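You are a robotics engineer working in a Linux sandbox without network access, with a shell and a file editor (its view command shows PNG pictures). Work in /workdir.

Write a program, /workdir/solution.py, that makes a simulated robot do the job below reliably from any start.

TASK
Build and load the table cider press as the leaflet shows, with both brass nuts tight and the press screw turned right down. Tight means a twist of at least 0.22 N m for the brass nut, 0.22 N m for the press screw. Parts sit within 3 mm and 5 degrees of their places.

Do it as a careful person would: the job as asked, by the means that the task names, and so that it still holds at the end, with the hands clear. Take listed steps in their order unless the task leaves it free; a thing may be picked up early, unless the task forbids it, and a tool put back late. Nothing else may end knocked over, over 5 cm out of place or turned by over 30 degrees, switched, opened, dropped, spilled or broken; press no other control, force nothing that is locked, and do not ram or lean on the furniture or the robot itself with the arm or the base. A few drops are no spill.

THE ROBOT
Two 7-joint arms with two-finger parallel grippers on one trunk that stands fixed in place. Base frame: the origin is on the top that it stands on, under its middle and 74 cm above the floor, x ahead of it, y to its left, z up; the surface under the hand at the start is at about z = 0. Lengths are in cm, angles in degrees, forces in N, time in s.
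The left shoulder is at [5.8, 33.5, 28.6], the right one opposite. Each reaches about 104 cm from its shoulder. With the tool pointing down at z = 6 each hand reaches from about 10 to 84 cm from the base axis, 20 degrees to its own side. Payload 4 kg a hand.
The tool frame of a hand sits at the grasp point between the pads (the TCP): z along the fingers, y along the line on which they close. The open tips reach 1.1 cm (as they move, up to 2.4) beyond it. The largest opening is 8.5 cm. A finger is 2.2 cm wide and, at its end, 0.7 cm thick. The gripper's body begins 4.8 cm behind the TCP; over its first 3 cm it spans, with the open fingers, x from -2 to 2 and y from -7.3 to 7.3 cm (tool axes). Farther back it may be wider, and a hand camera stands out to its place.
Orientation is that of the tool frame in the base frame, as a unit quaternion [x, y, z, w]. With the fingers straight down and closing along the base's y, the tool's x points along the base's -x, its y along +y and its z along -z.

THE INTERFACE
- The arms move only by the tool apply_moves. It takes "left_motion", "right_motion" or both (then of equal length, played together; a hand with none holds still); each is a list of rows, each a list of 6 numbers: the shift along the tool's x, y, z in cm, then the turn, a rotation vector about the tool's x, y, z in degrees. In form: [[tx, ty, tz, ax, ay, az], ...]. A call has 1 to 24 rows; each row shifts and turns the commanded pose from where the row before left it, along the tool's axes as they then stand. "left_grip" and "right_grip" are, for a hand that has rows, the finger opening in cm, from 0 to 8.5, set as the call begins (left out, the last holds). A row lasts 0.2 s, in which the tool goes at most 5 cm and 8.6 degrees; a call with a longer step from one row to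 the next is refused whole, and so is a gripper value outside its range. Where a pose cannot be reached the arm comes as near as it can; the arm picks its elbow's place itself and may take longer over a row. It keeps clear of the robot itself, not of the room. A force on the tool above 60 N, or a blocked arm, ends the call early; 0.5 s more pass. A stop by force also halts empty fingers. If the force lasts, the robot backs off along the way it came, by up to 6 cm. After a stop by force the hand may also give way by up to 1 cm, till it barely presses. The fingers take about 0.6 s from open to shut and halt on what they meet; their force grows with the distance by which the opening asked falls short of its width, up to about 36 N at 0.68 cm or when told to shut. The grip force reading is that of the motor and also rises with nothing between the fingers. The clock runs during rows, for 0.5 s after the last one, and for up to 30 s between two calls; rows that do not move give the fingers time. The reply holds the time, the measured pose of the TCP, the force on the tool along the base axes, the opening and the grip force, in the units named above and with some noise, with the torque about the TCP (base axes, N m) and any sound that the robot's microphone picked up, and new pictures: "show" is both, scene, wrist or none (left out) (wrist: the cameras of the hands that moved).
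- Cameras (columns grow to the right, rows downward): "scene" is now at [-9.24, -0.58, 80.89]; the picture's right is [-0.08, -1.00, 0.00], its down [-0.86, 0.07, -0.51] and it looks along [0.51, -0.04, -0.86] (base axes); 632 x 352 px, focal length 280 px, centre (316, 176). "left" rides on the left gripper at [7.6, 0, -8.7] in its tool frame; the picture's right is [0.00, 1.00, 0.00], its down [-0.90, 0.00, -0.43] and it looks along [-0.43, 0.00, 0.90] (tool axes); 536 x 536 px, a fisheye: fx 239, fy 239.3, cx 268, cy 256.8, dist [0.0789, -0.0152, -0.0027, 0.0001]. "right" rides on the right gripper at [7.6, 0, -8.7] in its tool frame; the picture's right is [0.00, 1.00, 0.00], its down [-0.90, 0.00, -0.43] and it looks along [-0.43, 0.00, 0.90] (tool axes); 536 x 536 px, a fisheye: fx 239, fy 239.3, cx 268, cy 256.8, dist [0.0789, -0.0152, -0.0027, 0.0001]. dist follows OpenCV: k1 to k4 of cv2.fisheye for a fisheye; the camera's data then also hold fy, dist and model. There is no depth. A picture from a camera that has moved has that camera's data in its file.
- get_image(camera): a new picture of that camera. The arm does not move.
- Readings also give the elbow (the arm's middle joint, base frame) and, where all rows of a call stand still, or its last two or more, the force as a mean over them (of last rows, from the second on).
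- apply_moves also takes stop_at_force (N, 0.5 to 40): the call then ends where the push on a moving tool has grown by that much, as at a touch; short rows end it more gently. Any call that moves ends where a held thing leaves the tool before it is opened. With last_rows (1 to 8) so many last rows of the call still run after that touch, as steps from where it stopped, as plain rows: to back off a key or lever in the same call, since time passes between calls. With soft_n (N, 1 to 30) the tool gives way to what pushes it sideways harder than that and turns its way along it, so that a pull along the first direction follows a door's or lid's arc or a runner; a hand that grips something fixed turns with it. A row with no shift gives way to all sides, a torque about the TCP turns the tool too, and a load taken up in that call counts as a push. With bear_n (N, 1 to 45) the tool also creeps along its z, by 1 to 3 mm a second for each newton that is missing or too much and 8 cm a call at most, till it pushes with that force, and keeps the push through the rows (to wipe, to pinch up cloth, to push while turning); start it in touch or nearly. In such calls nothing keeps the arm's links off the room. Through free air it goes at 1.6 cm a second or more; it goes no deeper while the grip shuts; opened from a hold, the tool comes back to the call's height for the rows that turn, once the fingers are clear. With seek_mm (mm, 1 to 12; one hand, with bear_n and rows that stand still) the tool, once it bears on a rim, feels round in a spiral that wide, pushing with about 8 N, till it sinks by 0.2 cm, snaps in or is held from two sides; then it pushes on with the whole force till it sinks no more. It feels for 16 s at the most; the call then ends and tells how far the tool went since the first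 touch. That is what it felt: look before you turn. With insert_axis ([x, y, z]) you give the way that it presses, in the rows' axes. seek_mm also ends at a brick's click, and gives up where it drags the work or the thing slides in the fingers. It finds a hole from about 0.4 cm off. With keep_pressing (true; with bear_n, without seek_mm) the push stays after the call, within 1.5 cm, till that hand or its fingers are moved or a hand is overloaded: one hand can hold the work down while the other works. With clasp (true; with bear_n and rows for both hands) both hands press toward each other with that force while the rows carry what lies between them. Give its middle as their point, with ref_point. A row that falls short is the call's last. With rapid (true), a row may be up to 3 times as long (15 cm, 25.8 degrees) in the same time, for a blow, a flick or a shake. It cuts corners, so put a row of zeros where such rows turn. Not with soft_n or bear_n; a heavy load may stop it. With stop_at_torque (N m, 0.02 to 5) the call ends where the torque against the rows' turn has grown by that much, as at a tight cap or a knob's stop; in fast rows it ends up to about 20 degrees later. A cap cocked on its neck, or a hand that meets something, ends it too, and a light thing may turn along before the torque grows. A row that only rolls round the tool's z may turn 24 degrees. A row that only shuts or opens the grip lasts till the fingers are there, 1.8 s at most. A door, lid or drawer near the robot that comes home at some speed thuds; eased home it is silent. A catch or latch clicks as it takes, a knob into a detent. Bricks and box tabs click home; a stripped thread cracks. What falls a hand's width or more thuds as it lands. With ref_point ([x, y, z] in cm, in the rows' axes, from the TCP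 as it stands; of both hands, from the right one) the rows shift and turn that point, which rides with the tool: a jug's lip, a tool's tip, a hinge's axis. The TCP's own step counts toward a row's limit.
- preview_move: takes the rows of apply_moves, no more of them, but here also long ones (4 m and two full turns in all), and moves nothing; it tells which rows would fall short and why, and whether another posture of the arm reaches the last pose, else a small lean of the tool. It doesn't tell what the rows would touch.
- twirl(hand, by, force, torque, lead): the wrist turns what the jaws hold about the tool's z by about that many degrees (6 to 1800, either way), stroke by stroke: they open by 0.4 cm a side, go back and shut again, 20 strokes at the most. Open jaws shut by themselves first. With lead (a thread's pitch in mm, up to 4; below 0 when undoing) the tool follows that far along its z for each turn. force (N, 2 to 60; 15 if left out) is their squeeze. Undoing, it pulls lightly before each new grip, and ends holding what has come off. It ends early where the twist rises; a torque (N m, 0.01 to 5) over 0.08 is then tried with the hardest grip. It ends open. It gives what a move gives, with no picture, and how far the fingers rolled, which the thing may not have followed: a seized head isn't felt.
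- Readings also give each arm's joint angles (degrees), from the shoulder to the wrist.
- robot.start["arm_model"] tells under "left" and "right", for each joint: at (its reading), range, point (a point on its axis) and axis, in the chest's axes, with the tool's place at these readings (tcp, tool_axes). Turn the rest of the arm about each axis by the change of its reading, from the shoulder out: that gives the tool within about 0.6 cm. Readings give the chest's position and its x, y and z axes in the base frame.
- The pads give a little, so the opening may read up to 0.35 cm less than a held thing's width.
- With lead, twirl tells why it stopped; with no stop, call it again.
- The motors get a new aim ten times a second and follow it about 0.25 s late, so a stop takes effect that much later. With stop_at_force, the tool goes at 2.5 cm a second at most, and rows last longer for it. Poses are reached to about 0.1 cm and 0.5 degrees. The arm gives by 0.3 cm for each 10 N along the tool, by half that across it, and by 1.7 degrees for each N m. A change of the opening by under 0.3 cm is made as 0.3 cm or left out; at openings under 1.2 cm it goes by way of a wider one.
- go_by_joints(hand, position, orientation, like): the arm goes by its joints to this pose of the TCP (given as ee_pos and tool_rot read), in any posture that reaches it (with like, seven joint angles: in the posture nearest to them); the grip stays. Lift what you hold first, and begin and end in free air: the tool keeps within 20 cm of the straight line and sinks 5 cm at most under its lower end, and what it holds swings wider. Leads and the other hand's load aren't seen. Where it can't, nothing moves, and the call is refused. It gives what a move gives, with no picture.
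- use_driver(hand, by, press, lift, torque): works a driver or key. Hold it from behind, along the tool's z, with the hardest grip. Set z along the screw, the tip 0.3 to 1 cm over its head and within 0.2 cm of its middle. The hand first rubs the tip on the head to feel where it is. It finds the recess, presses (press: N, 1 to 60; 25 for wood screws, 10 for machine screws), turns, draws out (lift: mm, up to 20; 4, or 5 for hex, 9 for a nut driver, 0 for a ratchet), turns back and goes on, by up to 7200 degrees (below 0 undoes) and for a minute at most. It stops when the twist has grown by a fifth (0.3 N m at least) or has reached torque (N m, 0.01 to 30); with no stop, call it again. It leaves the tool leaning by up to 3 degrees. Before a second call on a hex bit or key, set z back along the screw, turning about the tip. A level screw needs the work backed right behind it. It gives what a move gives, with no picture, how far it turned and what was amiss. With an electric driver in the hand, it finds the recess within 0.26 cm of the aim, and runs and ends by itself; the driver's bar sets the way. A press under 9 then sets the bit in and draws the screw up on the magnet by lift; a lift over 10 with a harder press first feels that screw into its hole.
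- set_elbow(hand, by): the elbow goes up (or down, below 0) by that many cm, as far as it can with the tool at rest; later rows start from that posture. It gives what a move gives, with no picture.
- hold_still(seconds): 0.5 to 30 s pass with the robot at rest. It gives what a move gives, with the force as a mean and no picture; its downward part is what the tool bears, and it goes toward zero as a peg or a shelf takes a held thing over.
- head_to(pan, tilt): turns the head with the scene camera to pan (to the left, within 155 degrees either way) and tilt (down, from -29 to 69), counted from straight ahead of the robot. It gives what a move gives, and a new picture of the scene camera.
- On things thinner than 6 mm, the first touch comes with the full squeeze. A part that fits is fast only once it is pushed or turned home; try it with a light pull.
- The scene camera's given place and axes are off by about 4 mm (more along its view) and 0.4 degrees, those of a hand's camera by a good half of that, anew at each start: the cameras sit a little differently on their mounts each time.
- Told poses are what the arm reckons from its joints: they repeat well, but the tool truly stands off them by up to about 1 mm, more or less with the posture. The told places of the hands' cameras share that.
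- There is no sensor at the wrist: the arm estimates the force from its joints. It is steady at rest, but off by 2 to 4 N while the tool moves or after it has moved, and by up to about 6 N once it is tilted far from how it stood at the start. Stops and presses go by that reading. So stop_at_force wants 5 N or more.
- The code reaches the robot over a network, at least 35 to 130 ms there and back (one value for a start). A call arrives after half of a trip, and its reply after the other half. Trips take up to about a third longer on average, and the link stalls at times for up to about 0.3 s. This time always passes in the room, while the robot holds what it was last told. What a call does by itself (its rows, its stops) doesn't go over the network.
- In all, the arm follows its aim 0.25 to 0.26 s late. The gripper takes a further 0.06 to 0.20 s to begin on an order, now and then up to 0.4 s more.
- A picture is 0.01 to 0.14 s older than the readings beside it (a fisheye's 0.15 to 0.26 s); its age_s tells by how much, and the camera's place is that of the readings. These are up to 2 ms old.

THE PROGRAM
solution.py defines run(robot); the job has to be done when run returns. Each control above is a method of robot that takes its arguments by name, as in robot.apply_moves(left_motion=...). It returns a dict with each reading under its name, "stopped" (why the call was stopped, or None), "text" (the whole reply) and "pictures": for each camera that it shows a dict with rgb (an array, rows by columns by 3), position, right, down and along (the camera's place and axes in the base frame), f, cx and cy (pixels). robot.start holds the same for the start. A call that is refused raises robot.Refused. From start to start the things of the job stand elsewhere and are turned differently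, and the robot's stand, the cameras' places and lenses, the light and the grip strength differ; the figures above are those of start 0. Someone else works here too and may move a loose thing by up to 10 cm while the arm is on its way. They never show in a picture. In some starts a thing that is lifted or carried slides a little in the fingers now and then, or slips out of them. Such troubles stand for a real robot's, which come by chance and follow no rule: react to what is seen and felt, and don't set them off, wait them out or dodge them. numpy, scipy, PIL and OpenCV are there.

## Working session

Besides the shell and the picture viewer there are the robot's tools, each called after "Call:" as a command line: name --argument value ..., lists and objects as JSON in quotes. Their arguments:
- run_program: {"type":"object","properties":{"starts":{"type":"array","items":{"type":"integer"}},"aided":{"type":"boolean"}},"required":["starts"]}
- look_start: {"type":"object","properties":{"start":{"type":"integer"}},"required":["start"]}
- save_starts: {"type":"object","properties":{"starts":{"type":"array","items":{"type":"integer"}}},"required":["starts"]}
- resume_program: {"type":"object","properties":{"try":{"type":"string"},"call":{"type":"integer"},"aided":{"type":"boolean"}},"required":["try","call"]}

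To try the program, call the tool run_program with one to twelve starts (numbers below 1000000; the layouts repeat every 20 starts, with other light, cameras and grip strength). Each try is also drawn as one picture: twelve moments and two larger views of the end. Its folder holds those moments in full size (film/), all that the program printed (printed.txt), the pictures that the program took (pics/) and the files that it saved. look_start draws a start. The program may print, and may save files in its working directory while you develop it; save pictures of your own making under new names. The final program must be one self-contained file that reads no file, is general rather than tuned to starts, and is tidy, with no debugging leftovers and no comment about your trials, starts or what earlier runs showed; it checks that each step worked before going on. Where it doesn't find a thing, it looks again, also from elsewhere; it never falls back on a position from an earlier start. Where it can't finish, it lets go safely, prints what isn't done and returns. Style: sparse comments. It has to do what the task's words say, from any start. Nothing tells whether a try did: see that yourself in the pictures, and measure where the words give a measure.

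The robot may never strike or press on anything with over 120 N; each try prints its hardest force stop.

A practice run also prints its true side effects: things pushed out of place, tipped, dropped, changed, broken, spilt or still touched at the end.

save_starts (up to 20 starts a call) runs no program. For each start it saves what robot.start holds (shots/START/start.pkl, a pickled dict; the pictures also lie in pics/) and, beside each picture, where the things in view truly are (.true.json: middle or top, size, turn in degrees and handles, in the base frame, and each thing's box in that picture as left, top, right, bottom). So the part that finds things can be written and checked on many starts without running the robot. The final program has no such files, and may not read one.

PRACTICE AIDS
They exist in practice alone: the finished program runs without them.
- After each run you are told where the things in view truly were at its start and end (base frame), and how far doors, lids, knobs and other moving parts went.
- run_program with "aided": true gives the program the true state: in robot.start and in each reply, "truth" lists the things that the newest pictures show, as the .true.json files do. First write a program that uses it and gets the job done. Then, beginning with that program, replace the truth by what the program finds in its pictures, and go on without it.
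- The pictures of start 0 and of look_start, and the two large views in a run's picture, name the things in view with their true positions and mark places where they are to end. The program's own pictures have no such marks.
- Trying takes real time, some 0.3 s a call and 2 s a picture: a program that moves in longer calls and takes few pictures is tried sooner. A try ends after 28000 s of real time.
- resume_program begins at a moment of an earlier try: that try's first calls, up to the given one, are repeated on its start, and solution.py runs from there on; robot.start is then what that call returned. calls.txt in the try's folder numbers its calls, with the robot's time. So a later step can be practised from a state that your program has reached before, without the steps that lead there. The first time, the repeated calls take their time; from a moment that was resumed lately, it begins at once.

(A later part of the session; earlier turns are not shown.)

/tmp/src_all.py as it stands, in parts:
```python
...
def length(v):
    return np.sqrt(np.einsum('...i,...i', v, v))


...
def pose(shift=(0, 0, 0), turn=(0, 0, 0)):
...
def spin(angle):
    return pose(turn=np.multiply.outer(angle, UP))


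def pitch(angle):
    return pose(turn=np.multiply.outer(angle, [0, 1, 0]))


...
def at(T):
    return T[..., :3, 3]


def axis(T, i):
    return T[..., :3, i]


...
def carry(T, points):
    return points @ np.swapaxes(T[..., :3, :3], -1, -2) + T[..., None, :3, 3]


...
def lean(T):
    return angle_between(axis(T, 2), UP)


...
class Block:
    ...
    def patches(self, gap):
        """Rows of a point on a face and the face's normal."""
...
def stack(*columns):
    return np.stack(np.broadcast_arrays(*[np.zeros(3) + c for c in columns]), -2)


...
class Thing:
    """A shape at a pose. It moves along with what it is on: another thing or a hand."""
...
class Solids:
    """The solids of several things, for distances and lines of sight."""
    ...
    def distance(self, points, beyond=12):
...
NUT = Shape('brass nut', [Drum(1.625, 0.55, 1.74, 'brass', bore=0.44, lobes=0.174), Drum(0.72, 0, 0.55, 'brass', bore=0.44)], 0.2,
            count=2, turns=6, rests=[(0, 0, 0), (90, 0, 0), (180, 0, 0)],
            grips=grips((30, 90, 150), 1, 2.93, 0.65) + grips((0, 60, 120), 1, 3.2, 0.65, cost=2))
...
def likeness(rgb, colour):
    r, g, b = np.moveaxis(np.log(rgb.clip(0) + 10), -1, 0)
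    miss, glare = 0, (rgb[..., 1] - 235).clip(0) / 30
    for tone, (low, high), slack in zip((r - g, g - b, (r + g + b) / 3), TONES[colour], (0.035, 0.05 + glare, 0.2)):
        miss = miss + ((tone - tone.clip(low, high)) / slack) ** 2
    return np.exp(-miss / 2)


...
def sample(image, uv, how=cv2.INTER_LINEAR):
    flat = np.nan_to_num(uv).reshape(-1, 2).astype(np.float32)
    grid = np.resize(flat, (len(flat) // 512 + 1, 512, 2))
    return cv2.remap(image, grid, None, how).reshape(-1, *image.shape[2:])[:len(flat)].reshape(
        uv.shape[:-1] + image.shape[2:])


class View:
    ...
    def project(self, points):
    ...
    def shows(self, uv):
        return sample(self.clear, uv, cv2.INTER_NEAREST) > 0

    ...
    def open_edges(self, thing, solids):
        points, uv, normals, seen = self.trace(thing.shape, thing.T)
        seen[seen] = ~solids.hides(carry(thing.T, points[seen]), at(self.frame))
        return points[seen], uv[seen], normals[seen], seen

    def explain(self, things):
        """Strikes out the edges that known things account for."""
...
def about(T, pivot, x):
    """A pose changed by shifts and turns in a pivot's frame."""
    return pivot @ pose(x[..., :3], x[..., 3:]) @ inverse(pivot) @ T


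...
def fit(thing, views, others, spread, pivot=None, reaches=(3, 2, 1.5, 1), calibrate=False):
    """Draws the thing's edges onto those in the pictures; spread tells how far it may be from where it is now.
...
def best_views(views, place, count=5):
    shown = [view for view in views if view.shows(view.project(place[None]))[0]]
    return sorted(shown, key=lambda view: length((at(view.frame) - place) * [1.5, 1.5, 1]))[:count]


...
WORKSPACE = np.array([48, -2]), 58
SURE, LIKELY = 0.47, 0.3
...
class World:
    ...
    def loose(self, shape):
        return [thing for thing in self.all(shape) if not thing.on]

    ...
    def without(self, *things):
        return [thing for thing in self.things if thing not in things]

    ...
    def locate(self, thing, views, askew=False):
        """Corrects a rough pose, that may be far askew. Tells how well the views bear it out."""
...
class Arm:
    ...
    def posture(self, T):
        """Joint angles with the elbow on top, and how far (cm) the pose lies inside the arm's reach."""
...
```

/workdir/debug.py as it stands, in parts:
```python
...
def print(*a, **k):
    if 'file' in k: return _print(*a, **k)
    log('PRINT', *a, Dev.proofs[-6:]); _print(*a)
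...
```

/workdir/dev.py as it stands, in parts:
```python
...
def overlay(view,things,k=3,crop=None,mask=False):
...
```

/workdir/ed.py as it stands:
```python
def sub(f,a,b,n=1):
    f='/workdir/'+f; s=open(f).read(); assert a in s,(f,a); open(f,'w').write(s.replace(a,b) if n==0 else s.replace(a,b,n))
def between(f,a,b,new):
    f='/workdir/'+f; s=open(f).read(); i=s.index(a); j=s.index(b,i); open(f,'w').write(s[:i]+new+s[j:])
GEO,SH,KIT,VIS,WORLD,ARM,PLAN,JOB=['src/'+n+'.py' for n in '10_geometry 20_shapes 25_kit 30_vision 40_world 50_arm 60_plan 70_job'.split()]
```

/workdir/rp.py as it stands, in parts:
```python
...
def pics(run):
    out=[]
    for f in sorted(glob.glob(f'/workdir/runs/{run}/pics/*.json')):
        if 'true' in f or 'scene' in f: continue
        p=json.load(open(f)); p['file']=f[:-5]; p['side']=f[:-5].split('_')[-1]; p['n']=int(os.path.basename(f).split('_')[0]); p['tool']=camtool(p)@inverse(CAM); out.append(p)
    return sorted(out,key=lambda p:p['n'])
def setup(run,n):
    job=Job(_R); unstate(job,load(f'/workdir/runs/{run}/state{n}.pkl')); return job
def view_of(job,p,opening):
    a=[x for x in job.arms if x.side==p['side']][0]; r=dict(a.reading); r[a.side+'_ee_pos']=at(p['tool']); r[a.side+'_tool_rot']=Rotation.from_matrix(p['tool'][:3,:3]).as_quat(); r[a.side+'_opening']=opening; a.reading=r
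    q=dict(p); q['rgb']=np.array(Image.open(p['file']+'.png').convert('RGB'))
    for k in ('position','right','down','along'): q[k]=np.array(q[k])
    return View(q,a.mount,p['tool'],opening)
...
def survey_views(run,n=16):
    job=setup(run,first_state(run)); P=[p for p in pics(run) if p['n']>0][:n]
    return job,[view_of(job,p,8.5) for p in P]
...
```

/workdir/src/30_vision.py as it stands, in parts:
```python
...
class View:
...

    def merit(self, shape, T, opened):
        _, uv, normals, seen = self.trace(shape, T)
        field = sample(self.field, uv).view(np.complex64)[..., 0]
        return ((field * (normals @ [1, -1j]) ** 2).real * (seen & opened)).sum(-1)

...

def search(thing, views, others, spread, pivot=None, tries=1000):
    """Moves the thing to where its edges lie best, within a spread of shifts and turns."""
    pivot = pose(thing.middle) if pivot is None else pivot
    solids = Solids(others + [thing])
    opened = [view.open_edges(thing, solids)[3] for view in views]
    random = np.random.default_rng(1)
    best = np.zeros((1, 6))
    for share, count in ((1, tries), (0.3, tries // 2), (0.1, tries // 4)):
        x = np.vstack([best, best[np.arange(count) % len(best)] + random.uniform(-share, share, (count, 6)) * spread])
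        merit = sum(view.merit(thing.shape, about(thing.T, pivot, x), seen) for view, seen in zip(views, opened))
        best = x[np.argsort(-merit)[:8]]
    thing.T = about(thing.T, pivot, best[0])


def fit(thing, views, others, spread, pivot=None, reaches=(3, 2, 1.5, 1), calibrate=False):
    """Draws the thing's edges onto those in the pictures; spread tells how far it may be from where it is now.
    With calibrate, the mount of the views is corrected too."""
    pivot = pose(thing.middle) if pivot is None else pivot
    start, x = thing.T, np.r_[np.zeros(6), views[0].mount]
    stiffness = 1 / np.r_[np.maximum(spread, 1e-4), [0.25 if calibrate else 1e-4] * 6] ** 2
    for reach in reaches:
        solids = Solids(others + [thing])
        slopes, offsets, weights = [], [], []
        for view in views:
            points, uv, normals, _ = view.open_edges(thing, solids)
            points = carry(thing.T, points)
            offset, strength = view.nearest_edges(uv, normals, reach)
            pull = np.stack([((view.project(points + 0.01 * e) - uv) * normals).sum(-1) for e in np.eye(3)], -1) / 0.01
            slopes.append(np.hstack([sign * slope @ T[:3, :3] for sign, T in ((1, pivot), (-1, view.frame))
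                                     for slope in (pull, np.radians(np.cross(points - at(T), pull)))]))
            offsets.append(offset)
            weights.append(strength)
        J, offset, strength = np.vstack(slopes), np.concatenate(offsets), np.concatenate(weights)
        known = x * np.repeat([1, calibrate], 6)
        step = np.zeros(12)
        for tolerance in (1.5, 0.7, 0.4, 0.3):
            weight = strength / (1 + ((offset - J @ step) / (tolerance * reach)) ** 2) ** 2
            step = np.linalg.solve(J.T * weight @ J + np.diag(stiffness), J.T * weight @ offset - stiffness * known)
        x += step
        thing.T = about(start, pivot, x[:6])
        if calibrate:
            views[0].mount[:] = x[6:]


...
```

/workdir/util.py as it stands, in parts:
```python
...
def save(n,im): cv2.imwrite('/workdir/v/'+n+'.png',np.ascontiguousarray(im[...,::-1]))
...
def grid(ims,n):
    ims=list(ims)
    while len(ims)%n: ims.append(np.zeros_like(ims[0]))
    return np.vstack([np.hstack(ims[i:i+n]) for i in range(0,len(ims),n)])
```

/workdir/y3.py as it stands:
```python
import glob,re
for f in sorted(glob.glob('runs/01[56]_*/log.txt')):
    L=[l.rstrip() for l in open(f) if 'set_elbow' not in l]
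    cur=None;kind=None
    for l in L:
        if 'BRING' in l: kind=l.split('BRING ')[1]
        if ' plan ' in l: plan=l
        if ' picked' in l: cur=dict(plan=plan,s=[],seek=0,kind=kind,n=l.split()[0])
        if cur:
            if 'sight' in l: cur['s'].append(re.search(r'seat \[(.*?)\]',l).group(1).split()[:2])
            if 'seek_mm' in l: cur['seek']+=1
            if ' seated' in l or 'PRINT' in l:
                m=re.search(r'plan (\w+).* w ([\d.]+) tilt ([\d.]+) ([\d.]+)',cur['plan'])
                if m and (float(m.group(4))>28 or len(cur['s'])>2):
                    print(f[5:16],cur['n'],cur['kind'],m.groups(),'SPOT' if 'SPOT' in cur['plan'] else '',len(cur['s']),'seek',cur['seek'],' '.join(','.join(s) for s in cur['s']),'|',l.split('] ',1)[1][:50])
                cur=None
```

View /workdir/runs/016_start60/film.png

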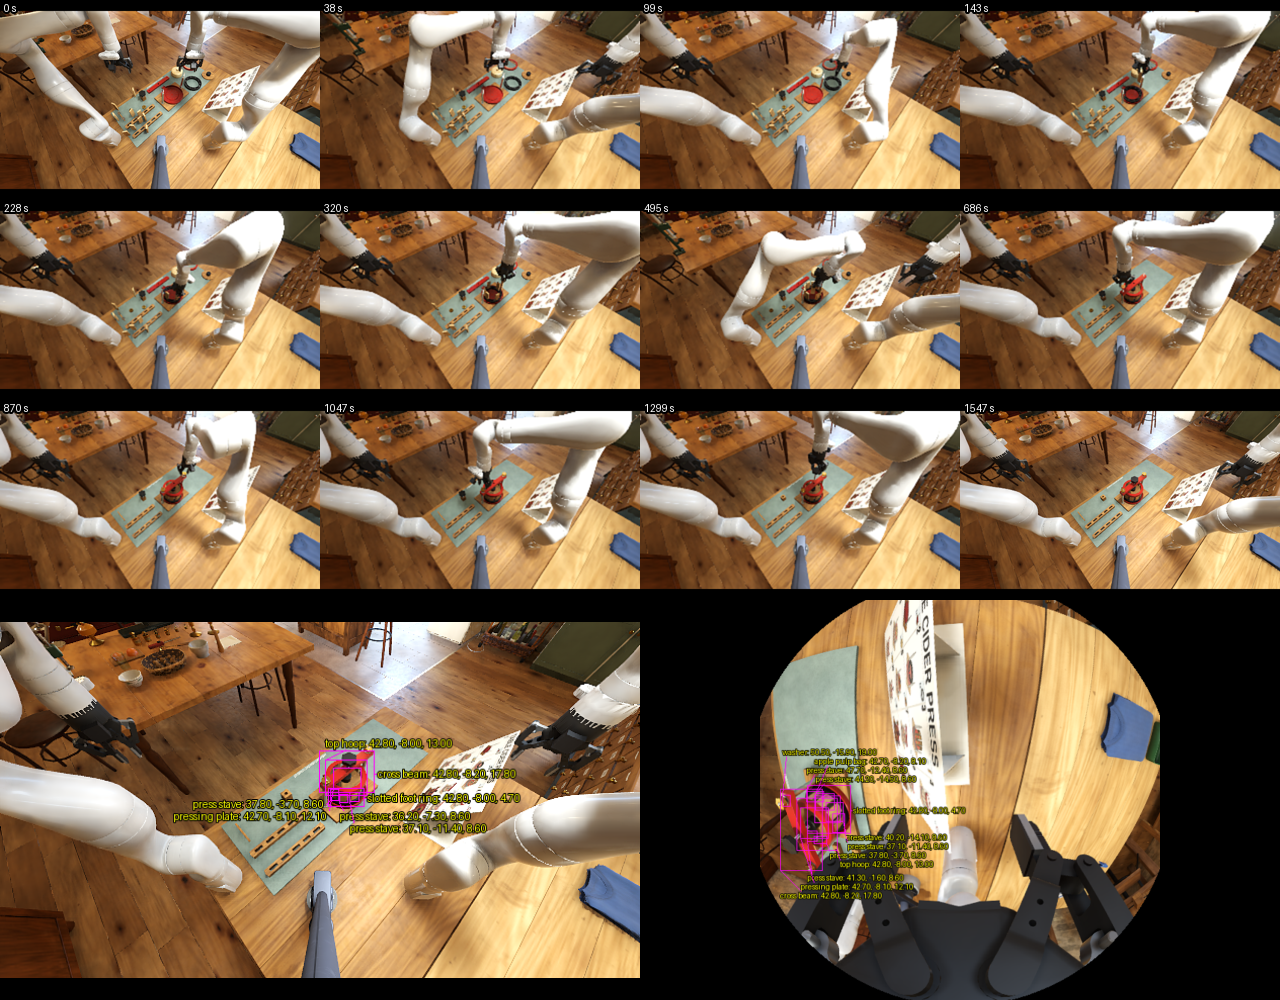

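```bash
cd /workdir && python3 y3.py | grep -v "stave" | cut -c1-220; grep -h -A1 seek_mm runs/016*/log.txt | cut -c1-420 | head -40
```

```text
015_start38 [643 press screw ('right', '5.56', '36.14', '38.25')  2 seek 0 -0.02,-0.04 0.02,0.04 |  seated [ 0.05 -0.05  0.  ] [('screw', 0.6)]
015_start45 [648 press screw ('right', '5.56', '37.33', '37.56')  3 seek 0 -0.09,-0.08 0.01,0.01 -0.04,0.02 |  seated [0.05 0.1  0.  ] [('screw', 0.63)]
016_start57 [317 top hoop ('right', '1.76', '24.0', '30.43')  2 seek 0 0.,0.02 -0.,-0.01 |  seated [-0.23  0.02  0.  ] [(' hoop', 0.82)] err 
016_start59 [603 beam ('left', '3.4', '0.0', '0.0')  3 seek 1 0.07,-0.12 0.01,-0.09 0.03,-0.04 |  seated [0.02 0.02 0.  ] [('beam', 0.68)] err [-0.
016_start59 [767 press screw ('left', '5.56', '45.27', '44.12')  3 seek 1 -0.08,-0.08 -0.01,-0.01 -0.01,-0.01 |  seated [ 0.2  -0.16  0.  ] [('screw', 0.76)]
016_start61 [413 washer ('left', '2.6', '12.0', '12.0')  3 seek 1 -0.03,-0.03 -0.04,-0.04 0.02,0.03 |  seated [-0.01 -0.09  0.  ] [('asher', 0.7)] err [
016_start62 [296 top hoop ('right', '1.76', '24.14', '31.1')  2 seek 0 0.05,-0.01 0.01,-0. | PRINT Trying again: the top hoop is not in its pla
016_start62 [513 press screw ('right', '5.56', '24.43', '50.46')  3 seek 1 -0.05,0.03 -0.,0.03 0.01,0.02 |  seated [ 0.06 -0.11  0.  ] [('screw', 0.57)]
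016_start63 [480 press screw ('right', '5.56', '24.24', '50.05')  2 seek 0 0.02,0.01 -0.,0.03 |  seated [0.11 0.06 0.  ] [('screw', 0.49)]
016_start64 [435 brass nut ('left', '2.93', '45.0', '45.0')  3 seek 1 0.2,-0.09 -0.09,-0.05 -0.01,-0.01 |  seated [0.   0.07 0.  ] [('s nut', 0.74)]
016_start64 [538 press screw ('right', '5.56', '45.09', '27.6')  3 seek 1 -0.03,0.08 -0.02,0.05 0.,-0.01 |  seated [0.02 0.02 0.  ] [('screw', 0.68)]
016_start67 [603 top hoop ('right', '1.76', '24.32', '30.13')  2 seek 0 0.04,0.05 -0.03,0.04 | PRINT Trying again: the top hoop is not in its pla
016_start68 [482 press screw ('right', '5.56', '27.76', '49.29')  2 seek 0 -0.07,-0.05 0.,0.03 |  seated [0.09 0.05 0.  ] [('screw', 0.56)]
016_start70 [275 top hoop ('right', '1.76', '36.05', '42.36')  2 seek 0 -0.04,-0.08 -0.02,-0.01 |  seated [-0.21  0.12  0.  ] [(' hoop', 0.82)] err 
016_start70 [490 press screw ('right', '5.56', '24.73', '49.5')  2 seek 0 -0.04,-0.04 0.01,0.01 |  seated [ 0.1  -0.04  0.  ] [('screw', 0.55)]
[296 593]    call apply_moves {'bear_n': 8, 'seek_mm': 5} [41.   -0.22 15.51] F [2.1, 2.3, 7.8] T [0.36, -0.19, 0.16] o 2.99 j7 25.6  ['the right tool went since the first touch: [0.4, -0.38, -0.13]']
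[297 595]    call apply_moves {'stop_at_force': 6.5} [41.01 -0.23 15.51] F [0.1, -1.5, 0.6] T [0.03, -0.01, 0.11] o 2.99 j7 25.8 stopped in row 3 (right hand): the force on the tool changed by as muc []
--
[337 672]    call apply_moves {'bear_n': 8, 'seek_mm': 5} [40.86  0.6  15.61] F [-1.8, -2.8, 5.8] T [-0.15, -0.33, 0.19] o 2.99 j7 32.5  ['the right tool went since the first touch: [0.19, 0.53, -0.22]']
[338 673]    call apply_moves {'stop_at_force': 6.5} [40.96  0.54 15.61] F [-0.5, -2.3, -0.5] T [-0.01, -0.36, 0.23] o 2.99 j7 31.9 stopped in row 3 (right hand): the force on the tool changed by as muc []
--
[457 943]    call apply_moves {'bear_n': 8, 'seek_mm': 5} [40.65 -0.01  9.45] F [-0.2, -1.1, 1.2] T [0.15, -0.15, 0.18] o 2.99 j7 16.9 stopped in row 4 (right hand): it sank and bears again, or is held fro ['the right tool went since the first touch: [0.32, -0.15, -2.3]']
[458 944]  release at [ 0.27 -0.13 -0.09] F [-0.6, -1.4, 2.5]
--
[621 1242]    call apply_moves {'bear_n': 8, 'seek_mm': 5} [49.78 -1.03 19.46] F [2.2, -0.5, -0.3] T [-0.06, 0.06, -0.07] o 3.41 j7 11.8 stopped in row 4 (left hand): it sank and bears again, or is held from ['the left tool went since the first touch: [-0.03, 0.09, -2.43]']
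[622 1242]  release at [0.02 0.08 0.03] F [3.5, -1.4, 0.1]
--
[783 1925]    call apply_moves {'bear_n': 8, 'seek_mm': 5} [49.02 -1.16 24.66] F [2.7, 0.1, 0.8] T [-0.14, 0.11, 0.04] o 5.39 j7 -94.2 stopped in row 4 (left hand): it sank and bears again, or is held from ['the left tool went since the first touch: [0.24, -0.13, -3.76]']
[784 1925]  release at [ 0.46 -0.16  0.04] F [2.9, 0.4, 3.1]
--
[239 469]    call apply_moves {'bear_n': 8, 'seek_mm': 5} [49.42 -7.65 14.12] F [-1.3, -1.6, 6.3] T [-0.97, 0.2, 0.13] o 0.91 j7 -92.8  ['the left tool went since the first touch: [-0.01, 0.5, -0.18]']
[240 470]    call apply_moves {'stop_at_force': 6.5} [49.41 -7.63 14.13] F [-0.2, 1.8, -3.1] T [-0.76, -0.14, 0.04] o 0.89 j7 -93.0 stopped in row 1 (left hand): the force on the tool changed by as much []
--
[182 352]    call apply_moves {'bear_n': 8, 'seek_mm': 5} [48.92  5.48 14.1 ] F [0.1, -1.1, 0.9] T [0.07, 0.01, -0.17] o 0.87 j7 -31.0 stopped in row 4 (right hand): it sank and bears again, or is held fro ['the right tool went since the first touch: [0.04, -0.04, -2.05]']
[183 354]  release at [ 0.03 -0.03 -0.2 ] F [-0.2, -0.4, -1.1]
--
[429 790]    call apply_moves {'bear_n': 8, 'seek_mm': 5} [57.55 -8.74 21.37] F [0.9, 1.8, 1.1] T [-0.16, -0.05, -0.19] o 2.39 j7 -111.5 stopped in row 4 (left hand): it sank and bears again, or is held from ['the left tool went since the first touch: [-0.07, -0.28, -2.04]']
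[430 791]  release at [-0.04 -0.29  0.52] F [1.1, 1.4, 0.0]
--
[529 1397]    call apply_moves {'bear_n': 8, 'seek_mm': 5} [41.55 -7.6  24.79] F [-1.3, -3.6, 1.1] T [0.49, -0.06, 0.58] o 5.4 j7 53.5 stopped in row 4 (right hand): it sank and bears again, or is held fro ['the right tool went since the first touch: [-0.26, 0.03, -3.55]']
[530 1398]    call apply_moves {'stop_at_force': 6.5} [41.55 -7.6  24.78] F [-1.7, -3.4, 1.0] T [0.46, -0.05, 0.6] o 5.4 j7 53.6 stopped in row 2 (right hand): the force on the tool changed by as muc []
--
[201 401]    call apply_moves {'bear_n': 8, 'seek_mm': 5} [48.91 -9.15 13.97] F [2.3, -2.0, 7.3] T [-0.11, -0.48, -0.11] o 0.93 j7 75.1  ['the right tool went since the first touch: [-0.38, 0.13, -0.1]']
[202 402]  release at [-0.21  0.24  0.  ] F [1.1, -2.9, 11.3]
--
[274 548]    call apply_moves {'bear_n': 8, 'seek_mm': 5} [ 38.56 -13.68  13.57] F [3.2, -1.3, 8.2] T [0.06, -0.15, 0.1] o 0.93 j7 78.7  ['the left tool went since the first touch: [-0.32, -0.04, -0.09]', 'the left forearm leant on something, up to 45 N']
[275 550]  release at [-0.37  0.04  0.07] F [3.0, -1.0, 2.0]
--
[256 526]    call apply_moves {'bear_n': 8, 'seek_mm': 5} [ 43.36 -14.5   13.91] F [-1.7, -3.6, 5.2] T [-0.19, 0.15, -0.13] o 0.87 j7 108.1  ['the left tool went since the first touch: [-0.52, 0.25, -0.22]']
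[257 527]  release at [-0.53  0.16 -0.09] F [-1.8, -3.4, 5.2]
--
[285 576]    call apply_moves {'bear_n': 8, 'seek_mm': 5} [49.43 -8.51 14.04] F [-1.4, -0.7, 2.5] T [0.4, 0.01, 0.09] o 0.93 j7 -88.6 stopped in row 4 (left hand): it sank and bears again, or is held from ['the left tool went since the first touch: [-0.12, 0.05, -2.14]']
[286 577]  release at [-0.11  0.06  0.1 ] F [-2.1, 0.1, 6.8]
--
[451 875]    call apply_moves {'bear_n': 8, 'seek_mm': 5} [35.83  0.19 22.75] F [-1.7, -1.7, 1.6] T [0.15, -0.1, 0.25] o 2.97 j7 -50.5 stopped in row 4 (left hand): it sank and bears again, or is held from ['the left tool went since the first touch: [-0.22, 0.03, -1.46]']
```

```bash
cd /workdir && grep -H "leant\|touch[^:]\|against" runs/01[56]*/log.txt | grep -v "first touch: \[[-0-9., ]*\]'\]$" | grep -v "as at a touch" | cut -c1-420 | head -20; grep -n -B12 -A4 "leant" runs/016_start63/log.txt | cut -c1-260; ls runs/016_start63/film
```

```text
runs/016_start63/log.txt:[274 548]    call apply_moves {'bear_n': 8, 'seek_mm': 5} [ 38.56 -13.68  13.57] F [3.2, -1.3, 8.2] T [0.06, -0.15, 0.1] o 0.93 j7 78.7  ['the left tool went since the first touch: [-0.32, -0.04, -0.09]', 'the left forearm leant on something, up to 45 N']
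147-[249 492]  plan left 14.11 [11.62 21.7   6.2 ] w 0.92 tilt 45.0 45.0 to [ 39.62 -14.06   8.6 ] 
148-[251 495]    call set_elbow {'by': 20} [10.7  21.11 16.29] F [-1.3, -1.0, -0.3] T [0.18, -0.08, 0.18] o 2.67 j7 21.1  ['left hand out of reach, approached as far as the arm can: row 1']
149-[252 496]  confirm [-0.05  0.05 -0.  ] [('stave', 0.73)] err [-0.23  0.05  0.  ] lean 0.0/0
150-[256 502]  picked 0.88
151-[259 512]    call set_elbow {'by': 20} [ 38.66 -13.69  24.94] F [0.8, -0.3, -1.1] T [0.09, -0.14, 0.17] o 0.88 j7 95.0  ['left hand out of reach, approached as far as the arm can: row 1']
152-[260 513]  sight hold [-0.  0. -0.] [-0. -0.  0.] seat [ 0.06  0.01 -0.  ] [0.88, 0.57, 0.38, 0.39, 0.45, 0.6] err [-0.16 -0.02  0.07] lean 0.5/1
153-[263 519]  sight hold [-0.  0. -0.] [ 0. -0.  0.] seat [0.03 0.03 0.  ] [0.79, 0.59, 0.52, 0.46, 0.49, 0.72] err [-0.15 -0.    0.04] lean 0.3/0
154-[266 522]    call apply_moves {'stop_at_force': 6.5} [ 38.82 -13.55  15.73] F [0.5, -0.5, -0.7] T [0.07, -0.07, 0.08] o 0.88 j7 75.1 stopped in row 4 (left hand): the force on the tool changed by as much []
155-[267 523]    call apply_moves {'stop_at_force': 6.5} [ 38.83 -13.56  15.71] F [1.0, -1.1, -1.1] T [0.08, -0.15, 0.21] o 0.88 j7 75.0 stopped in row 4 (left hand): the force on the tool changed by as much []
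156-[269 525]  sight hold [ 0.  0. -0.] [0. 0. 0.] seat [ 0.07 -0.06  0.  ] [0.82, 0.59, 0.5, 0.48, 0.46, 0.81, 0.62, 0.72] err [-0.11 -0.01  0.19] lean 0.3/0
157-[272 529]    call apply_moves {'stop_at_force': 6.5} [ 38.85 -13.61  15.76] F [-0.7, -0.5, 0.9] T [0.21, -0.22, 0.15] o 0.88 j7 74.3 stopped in row 4 (left hand): the force on the tool changed by as much []
158-[273 530]    call apply_moves {'stop_at_force': 6.5} [ 38.83 -13.59  15.71] F [0.7, 1.0, -0.1] T [-0.01, 0.0, -0.03] o 0.88 j7 74.1 stopped in row 4 (left hand): the force on the tool changed by as much []
159:[274 548]    call apply_moves {'bear_n': 8, 'seek_mm': 5} [ 38.56 -13.68  13.57] F [3.2, -1.3, 8.2] T [0.06, -0.15, 0.1] o 0.93 j7 78.7  ['the left tool went since the first touch: [-0.32, -0.04, -0.09]', 'the left forearm leant on something, up to 45 N']
160-[275 550]  release at [-0.37  0.04  0.07] F [3.0, -1.0, 2.0]
161-[278 553]  seated [-0.14  0.09 -0.  ] [('stave', 0.81)] err [ 0.14 -0.18 -0.  ] lean 1.6/0
162-[278 553] BRING top hoop
163-[278 553]  plan right 3.06 [ 79.1  -26.08   2.18] w 1.76 tilt 0.0 0.0 to [42.75 -8.12 12.98] 
00_0s.png
01_44s.png
02_107s.png
03_155s.png
04_216s.png
05_339s.png
06_471s.png
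07_723s.png
08_845s.png
09_1032s.png
10_1350s.png
11_1597s.png
```

```bash
cd /workdir && cat > z4.py <<'EOF'
from rp import *
run='016_start63'; job=setup(run,256); a=job.arm; print(a.side,a.hand,a.upper,a.fore, job.world.leaflet)
for p in pics(run):
    T=p['tool']
    if p['side']=='left' and length(at(T)[:2]-[38.8,-13.6])<1 and 180-lean(T)>40:
        q,room=a.posture(T); el=a.shoulder+a.upper*axis(spin(q[0])@pitch(q[1]),2); wr=at(T)-a.hand*axis(T,2)
        print(p['n'],at(T),axis(T,2),q,room,'elbow',el,'wrist',wr); f=p['file']
b=job.arms[0]; q,_=b.posture(b.park); print('right elbow',b.shoulder+b.upper*axis(spin(q[0])@pitch(q[1]),2),'wrist',at(b.park)-b.hand*axis(b.park,2))
from PIL import Image
save('a',grid([np.array(Image.open(f+'.png').convert('RGB')),cv2.resize(np.array(Image.open(f'runs/{run}/film/06_471s.png').convert('RGB')),(536,536))],2))
EOF
OMP_NUM_THREADS=1 python3 z4.py
```

```text
left 30.950021001608377 42.08205080553942 31.441835188169282 [[ 64.  -60. ]
 [ 63.5 -56. ]
 [ 38.  -39.5]
 [ 24.5 -39.5]
 [ 13.5 -52. ]
 [ 13.5 -56. ]
 [ 18.5 -60. ]]
301 [ 38.51 -13.54  24.86] [ 0.62 -0.31 -0.72] [-70.06  21.48   0.   109.43  65.88  31.31  84.11] 5.326265131735575 elbow [11.26 18.52 67.74] wrist [19.36 -3.81 47.14]
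304 [ 38.66 -13.51  16.79] [ 0.63 -0.31 -0.71] [-70.21  30.55   0.   115.22  92.41  28.98  53.32] 4.744715961048843 elbow [13.24 12.88 64.82] wrist [19.23 -3.76 38.82]
311 [ 38.72 -13.42  16.52] [ 0.63 -0.32 -0.71] [-70.01  30.8    0.   115.65  94.16  28.8   51.41] 4.6997770936011305 elbow [13.37 12.76 64.73] wrist [19.31 -3.57 38.52]
321 [ 38.18 -13.32  18.44] [ 0.62 -0.33 -0.71] [-70.03  27.81   0.   115.67  89.44  27.77  57.8 ] 4.44370865874209 elbow [12.71 14.55 65.8 ] wrist [19.1  -3.03 40.53]
right elbow [  5.89 -32.9   70.66] wrist [ 30.   -52.99  68.53]
```

View /workdir/v/a.png

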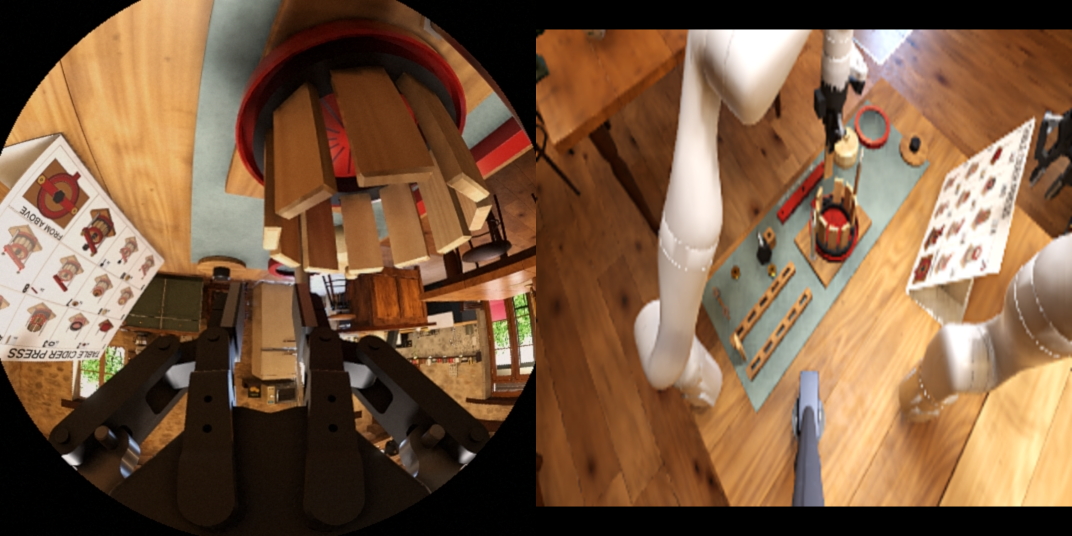

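```bash
cd /workdir && cp -r src old/src017 && cat > e1.py <<'EOF'
from ed import *
between(VIS,'def search(','def fit(','''def climb(merit, T, pivot, spread, tries):
    """The best pose by some merit, among random shifts and turns within a spread that narrows."""
    random, best = np.random.default_rng(1), np.zeros((1, 6))
    for share, count in ((1, tries), (0.3, tries // 2), (0.1, tries // 4)):
        x = np.vstack([best, best[np.arange(count) % len(best)] + random.uniform(-share, share, (count, 6)) * spread])
        best = x[np.argsort(-merit(about(T, pivot, x)))[:8]]
    return about(T, pivot, best[0])


def search(thing, views, others, spread, pivot=None, tries=1000):
    """Moves the thing to where its edges lie best."""
    solids = Solids(others + [thing])
    opened = {view: view.open_edges(thing, solids)[3] for view in views}
    thing.T = climb(lambda T: sum(view.merit(thing.shape, T, opened[view]) for view in views),
                    thing.T, pose(thing.middle) if pivot is None else pivot, spread, tries)


''')
sub(VIS,'''    def merit(self, shape, T, opened):''','''    def stain(self, colour, things):
        """Where the picture has a colour; little of it counts on known things that have it too."""
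        tint = likeness(self.rgb, colour).astype(np.float32)
        cover = np.ones_like(tint)
        for thing in things:
            if isinstance(thing.shape, Shape) and colour in thing.shape.colours:
                corners = carry(thing.T, thing.shape.patches[thing.shape.colours == colour, 0])
                outline = cv2.convexHull(self.project(corners).clip(-5000, 5000).astype(np.int32))
                cv2.fillConvexPoly(cover, outline, 0.2)
        return tint * cv2.erode(cover, np.ones((5, 5)))

    def merit(self, shape, T, opened):''')
open('/workdir/'+VIS,'a').write('''

def stray_poses(shape, views, things, region):
    """Poses in which a shape, however it lies, covers patches of its colours that known things leave unexplained."""
    stains = {(view, colour): view.stain(colour, things) for view in views for colour in set(shape.colours)}
    solids, main = Solids(things, bulk=True), shape.colours[0]
    cores = {colour: (shape.patches[:, 0] - 0.15 * shape.patches[:, 1])[shape.colours == colour] for colour in set(shape.colours)}
    cores = {colour: points[::len(points) // 40 + 1] for colour, points in cores.items()}

    def cover(points, colour, views):
        found, total = 0, 0.3
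        for view in views:
            uv = view.project(points)
            weight = view.shows(uv) * (30 / length(points - at(view.frame))) ** 2
            found, total = found + weight * sample(stains[view, colour], uv), total + weight
        return found / total

    def merit(T, views):
        inside = (solids.distance(carry(T, cores[main][::2])) < -0.1).mean(-1)
        return sum(cover(carry(T, points), colour, views).mean(-1) * (1 + (colour == main))
                   for colour, points in cores.items()) - 2 * inside

    steps = np.arange(-region[1], region[1])
    cells = np.stack(np.meshgrid(region[0][0] + steps, region[0][1] + steps, np.arange(0.5, 12), indexing='ij'), -1)
    volume = cover(cells, main, views).astype(np.float32)
    volume = cv2.blur(volume, (2, 2)) - cv2.blur(volume, (13, 13))
    for _ in range(6):
        seed = cells[np.unravel_index(volume.argmax(), volume.shape)]
        volume[length(cells - seed) < shape.size + 2] = -1
        near, T = best_views(views, seed), pose(seed - cores[main].mean(0))
        for spread in ([shape.size / 3] * 3 + [180] * 3, [0.7] * 3 + [20] * 3):
            T = climb(lambda T: merit(T, near), T, pose(carry(T, cores[main]).mean(0)), spread, 1000)
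        yield T
''')
EOF
python3 e1.py && cat > z5.py <<'EOF'
from rp import *
def test(W,V,shape,region,c=None,tag=''):
    t0=time.time(); sure=[t for t in W.things if t.trust>=SURE]
    for v in V: v.explain(sure)
    ims=[]
    for T in stray_poses(shape,V,sure,region):
        t=Thing(shape,T,trust=0); m=t.middle; l=lean(T); s=W.locate(t,V,True)
        print(tag,shape.name,m,round(float(l)),'->',t.middle,round(float(lean(t.T))),round(s,2),t.flat,round(time.time()-t0,1))
        bv=best_views(V,t.middle,1)
        if bv: ims.append(overlay(bv[0],[t],4,(t.middle,300)))
    return ims
if __name__=='__main__':
    run='016_start66'; job=setup(run,403); W=job.world; P=pics(run)
    V2=[view_of(job,p,8.5) for p in P if p['n']>480]; W.things=W.without(*W.loose(NUT)); ims=[]
    for VV in V2[:18],V2[18:36]: ims+=test(W,VV,NUT,WORKSPACE)
    job,V=survey_views(run); ims+=test(job.world,V,NUT,WORKSPACE,tag='survey')
    save('a',grid(ims,6))
EOF
OMP_NUM_THREADS=1 python3 z5.py
```

```text
 brass nut [42.93 26.55  1.7 ] 93 -> [43.12 26.99  1.43] 93 0.43 False 0.9
 brass nut [ 0.47 26.08 12.32] 75 -> [ 0.91 26.39 12.32] 78 0.14 False 1.2
 brass nut [ 2.16 26.57  0.92] 47 -> [ 2.07 26.69  0.59] 52 0.11 False 1.7
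 brass nut [-10.06   8.9    2.15] 81 -> [-10.28   9.03   2.05] 70 0.13 False 1.9
 brass nut [40.99 -4.7  12.26] 106 -> [40.51 -4.9  11.98] 97 0.14 False 2.5
 brass nut [ 2.31 24.6   7.92] 95 -> [ 2.35 24.92  7.41] 101 0.16 False 2.9
 brass nut [43.11 26.56  1.62] 107 -> [43.09 26.79  1.49] 90 0.49 True 1.0
 brass nut [5.62 3.1  1.09] 73 -> [5.51 3.18 0.39] 58 0.3 False 1.4
 brass nut [29.68 39.01  0.87] 56 -> [29.42 39.29  0.47] 53 0.16 False 1.7
 brass nut [20.46 34.64 11.37] 129 -> [20.85 34.52 11.07] 115 0.11 False 2.0
 brass nut [24.59 32.93 10.77] 46 -> [24.74 32.97 10.36] 47 0.12 False 2.2
 brass nut [15.36 33.7   9.7 ] 119 -> [15.19 33.52  9.76] 128 0.08 False 2.4
survey brass nut [28.43 36.47 10.52] 74 -> [28.67 35.9  10.27] 76 0.18 False 1.0
survey brass nut [42.55 26.8   2.  ] 112 -> [42.71 26.68  1.99] 94 0.3 False 1.4
survey brass nut [11.82 36.88 11.43] 108 -> [11.99 37.33 11.54] 126 0.17 False 1.8
survey brass nut [16.59 49.19 11.29] 124 -> [16.97 49.21 10.9 ] 125 0.14 False 2.1
survey brass nut [53.71 14.87  0.94] 50 -> [53.02 14.68  0.57] 59 0.09 False 2.5
survey brass nut [23.74 42.44  1.39] 59 -> [23.74 41.87  1.29] 71 0.06 False 2.9
```

```bash
cd /workdir; ls; wc -l src/*; cat build.sh; cat ed.py
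```

```text
__pycache__
ba.py
build.sh
c1.py
c10.py
c11.py
c12.py
c13.py
c14.py
c15.py
c2.py
c3.py
c4.py
c5.py
c6.py
c7.py
c8.py
c9.py
cal0.pkl
caml.pkl
cams.pkl
d.pkl
data.py
debug.py
dev.py
e1.py
ed.py
inst.pkl
lib0.py
lib1.py
m1.py
m2.py
m3.py
m4.py
meas.py
mock.py
mont.py
mos.py
old
pics
rp.py
runs
s1.py
s2.py
s3.py
s4.py
s5.py
s6.py
shots
show.py
solution.py
src
start0
t1.py
t2.py
t3.py
t4.py
t5.py
util.py
v
x1.py
x10.py
x2.py
x3.py
x4.py
x5.py
x6.py
x7.py
x8.py
x9.py
xl.py
xt.py
y1.py
y2.py
y3.py
y4.py
y5.py
y6.py
z1.py
z2.py
z3.py
z4.py
z5.py
  133 src/10_geometry.py
  205 src/20_shapes.py
   70 src/25_kit.py
  324 src/30_vision.py
  203 src/40_world.py
  175 src/50_arm.py
  220 src/60_plan.py
  374 src/70_job.py
 1704 total
#!/bin/sh
# ./build.sh            final program
# ./build.sh dev [state.pkl] [extra.py]
cd /workdir && cat src/*.py > solution.py
if [ "$1" = dev ]; then echo "RESUME = '$2'" >> solution.py; cat debug.py $3 >> solution.py; fi
python3 -m py_compile solution.py
def sub(f,a,b,n=1):
    f='/workdir/'+f; s=open(f).read(); assert a in s,(f,a); open(f,'w').write(s.replace(a,b) if n==0 else s.replace(a,b,n))
def between(f,a,b,new):
    f='/workdir/'+f; s=open(f).read(); i=s.index(a); j=s.index(b,i); open(f,'w').write(s[:i]+new+s[j:])
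GEO,SH,KIT,VIS,WORLD,ARM,PLAN,JOB=['src/'+n+'.py' for n in '10_geometry 20_shapes 25_kit 30_vision 40_world 50_arm 60_plan 70_job'.split()]
```

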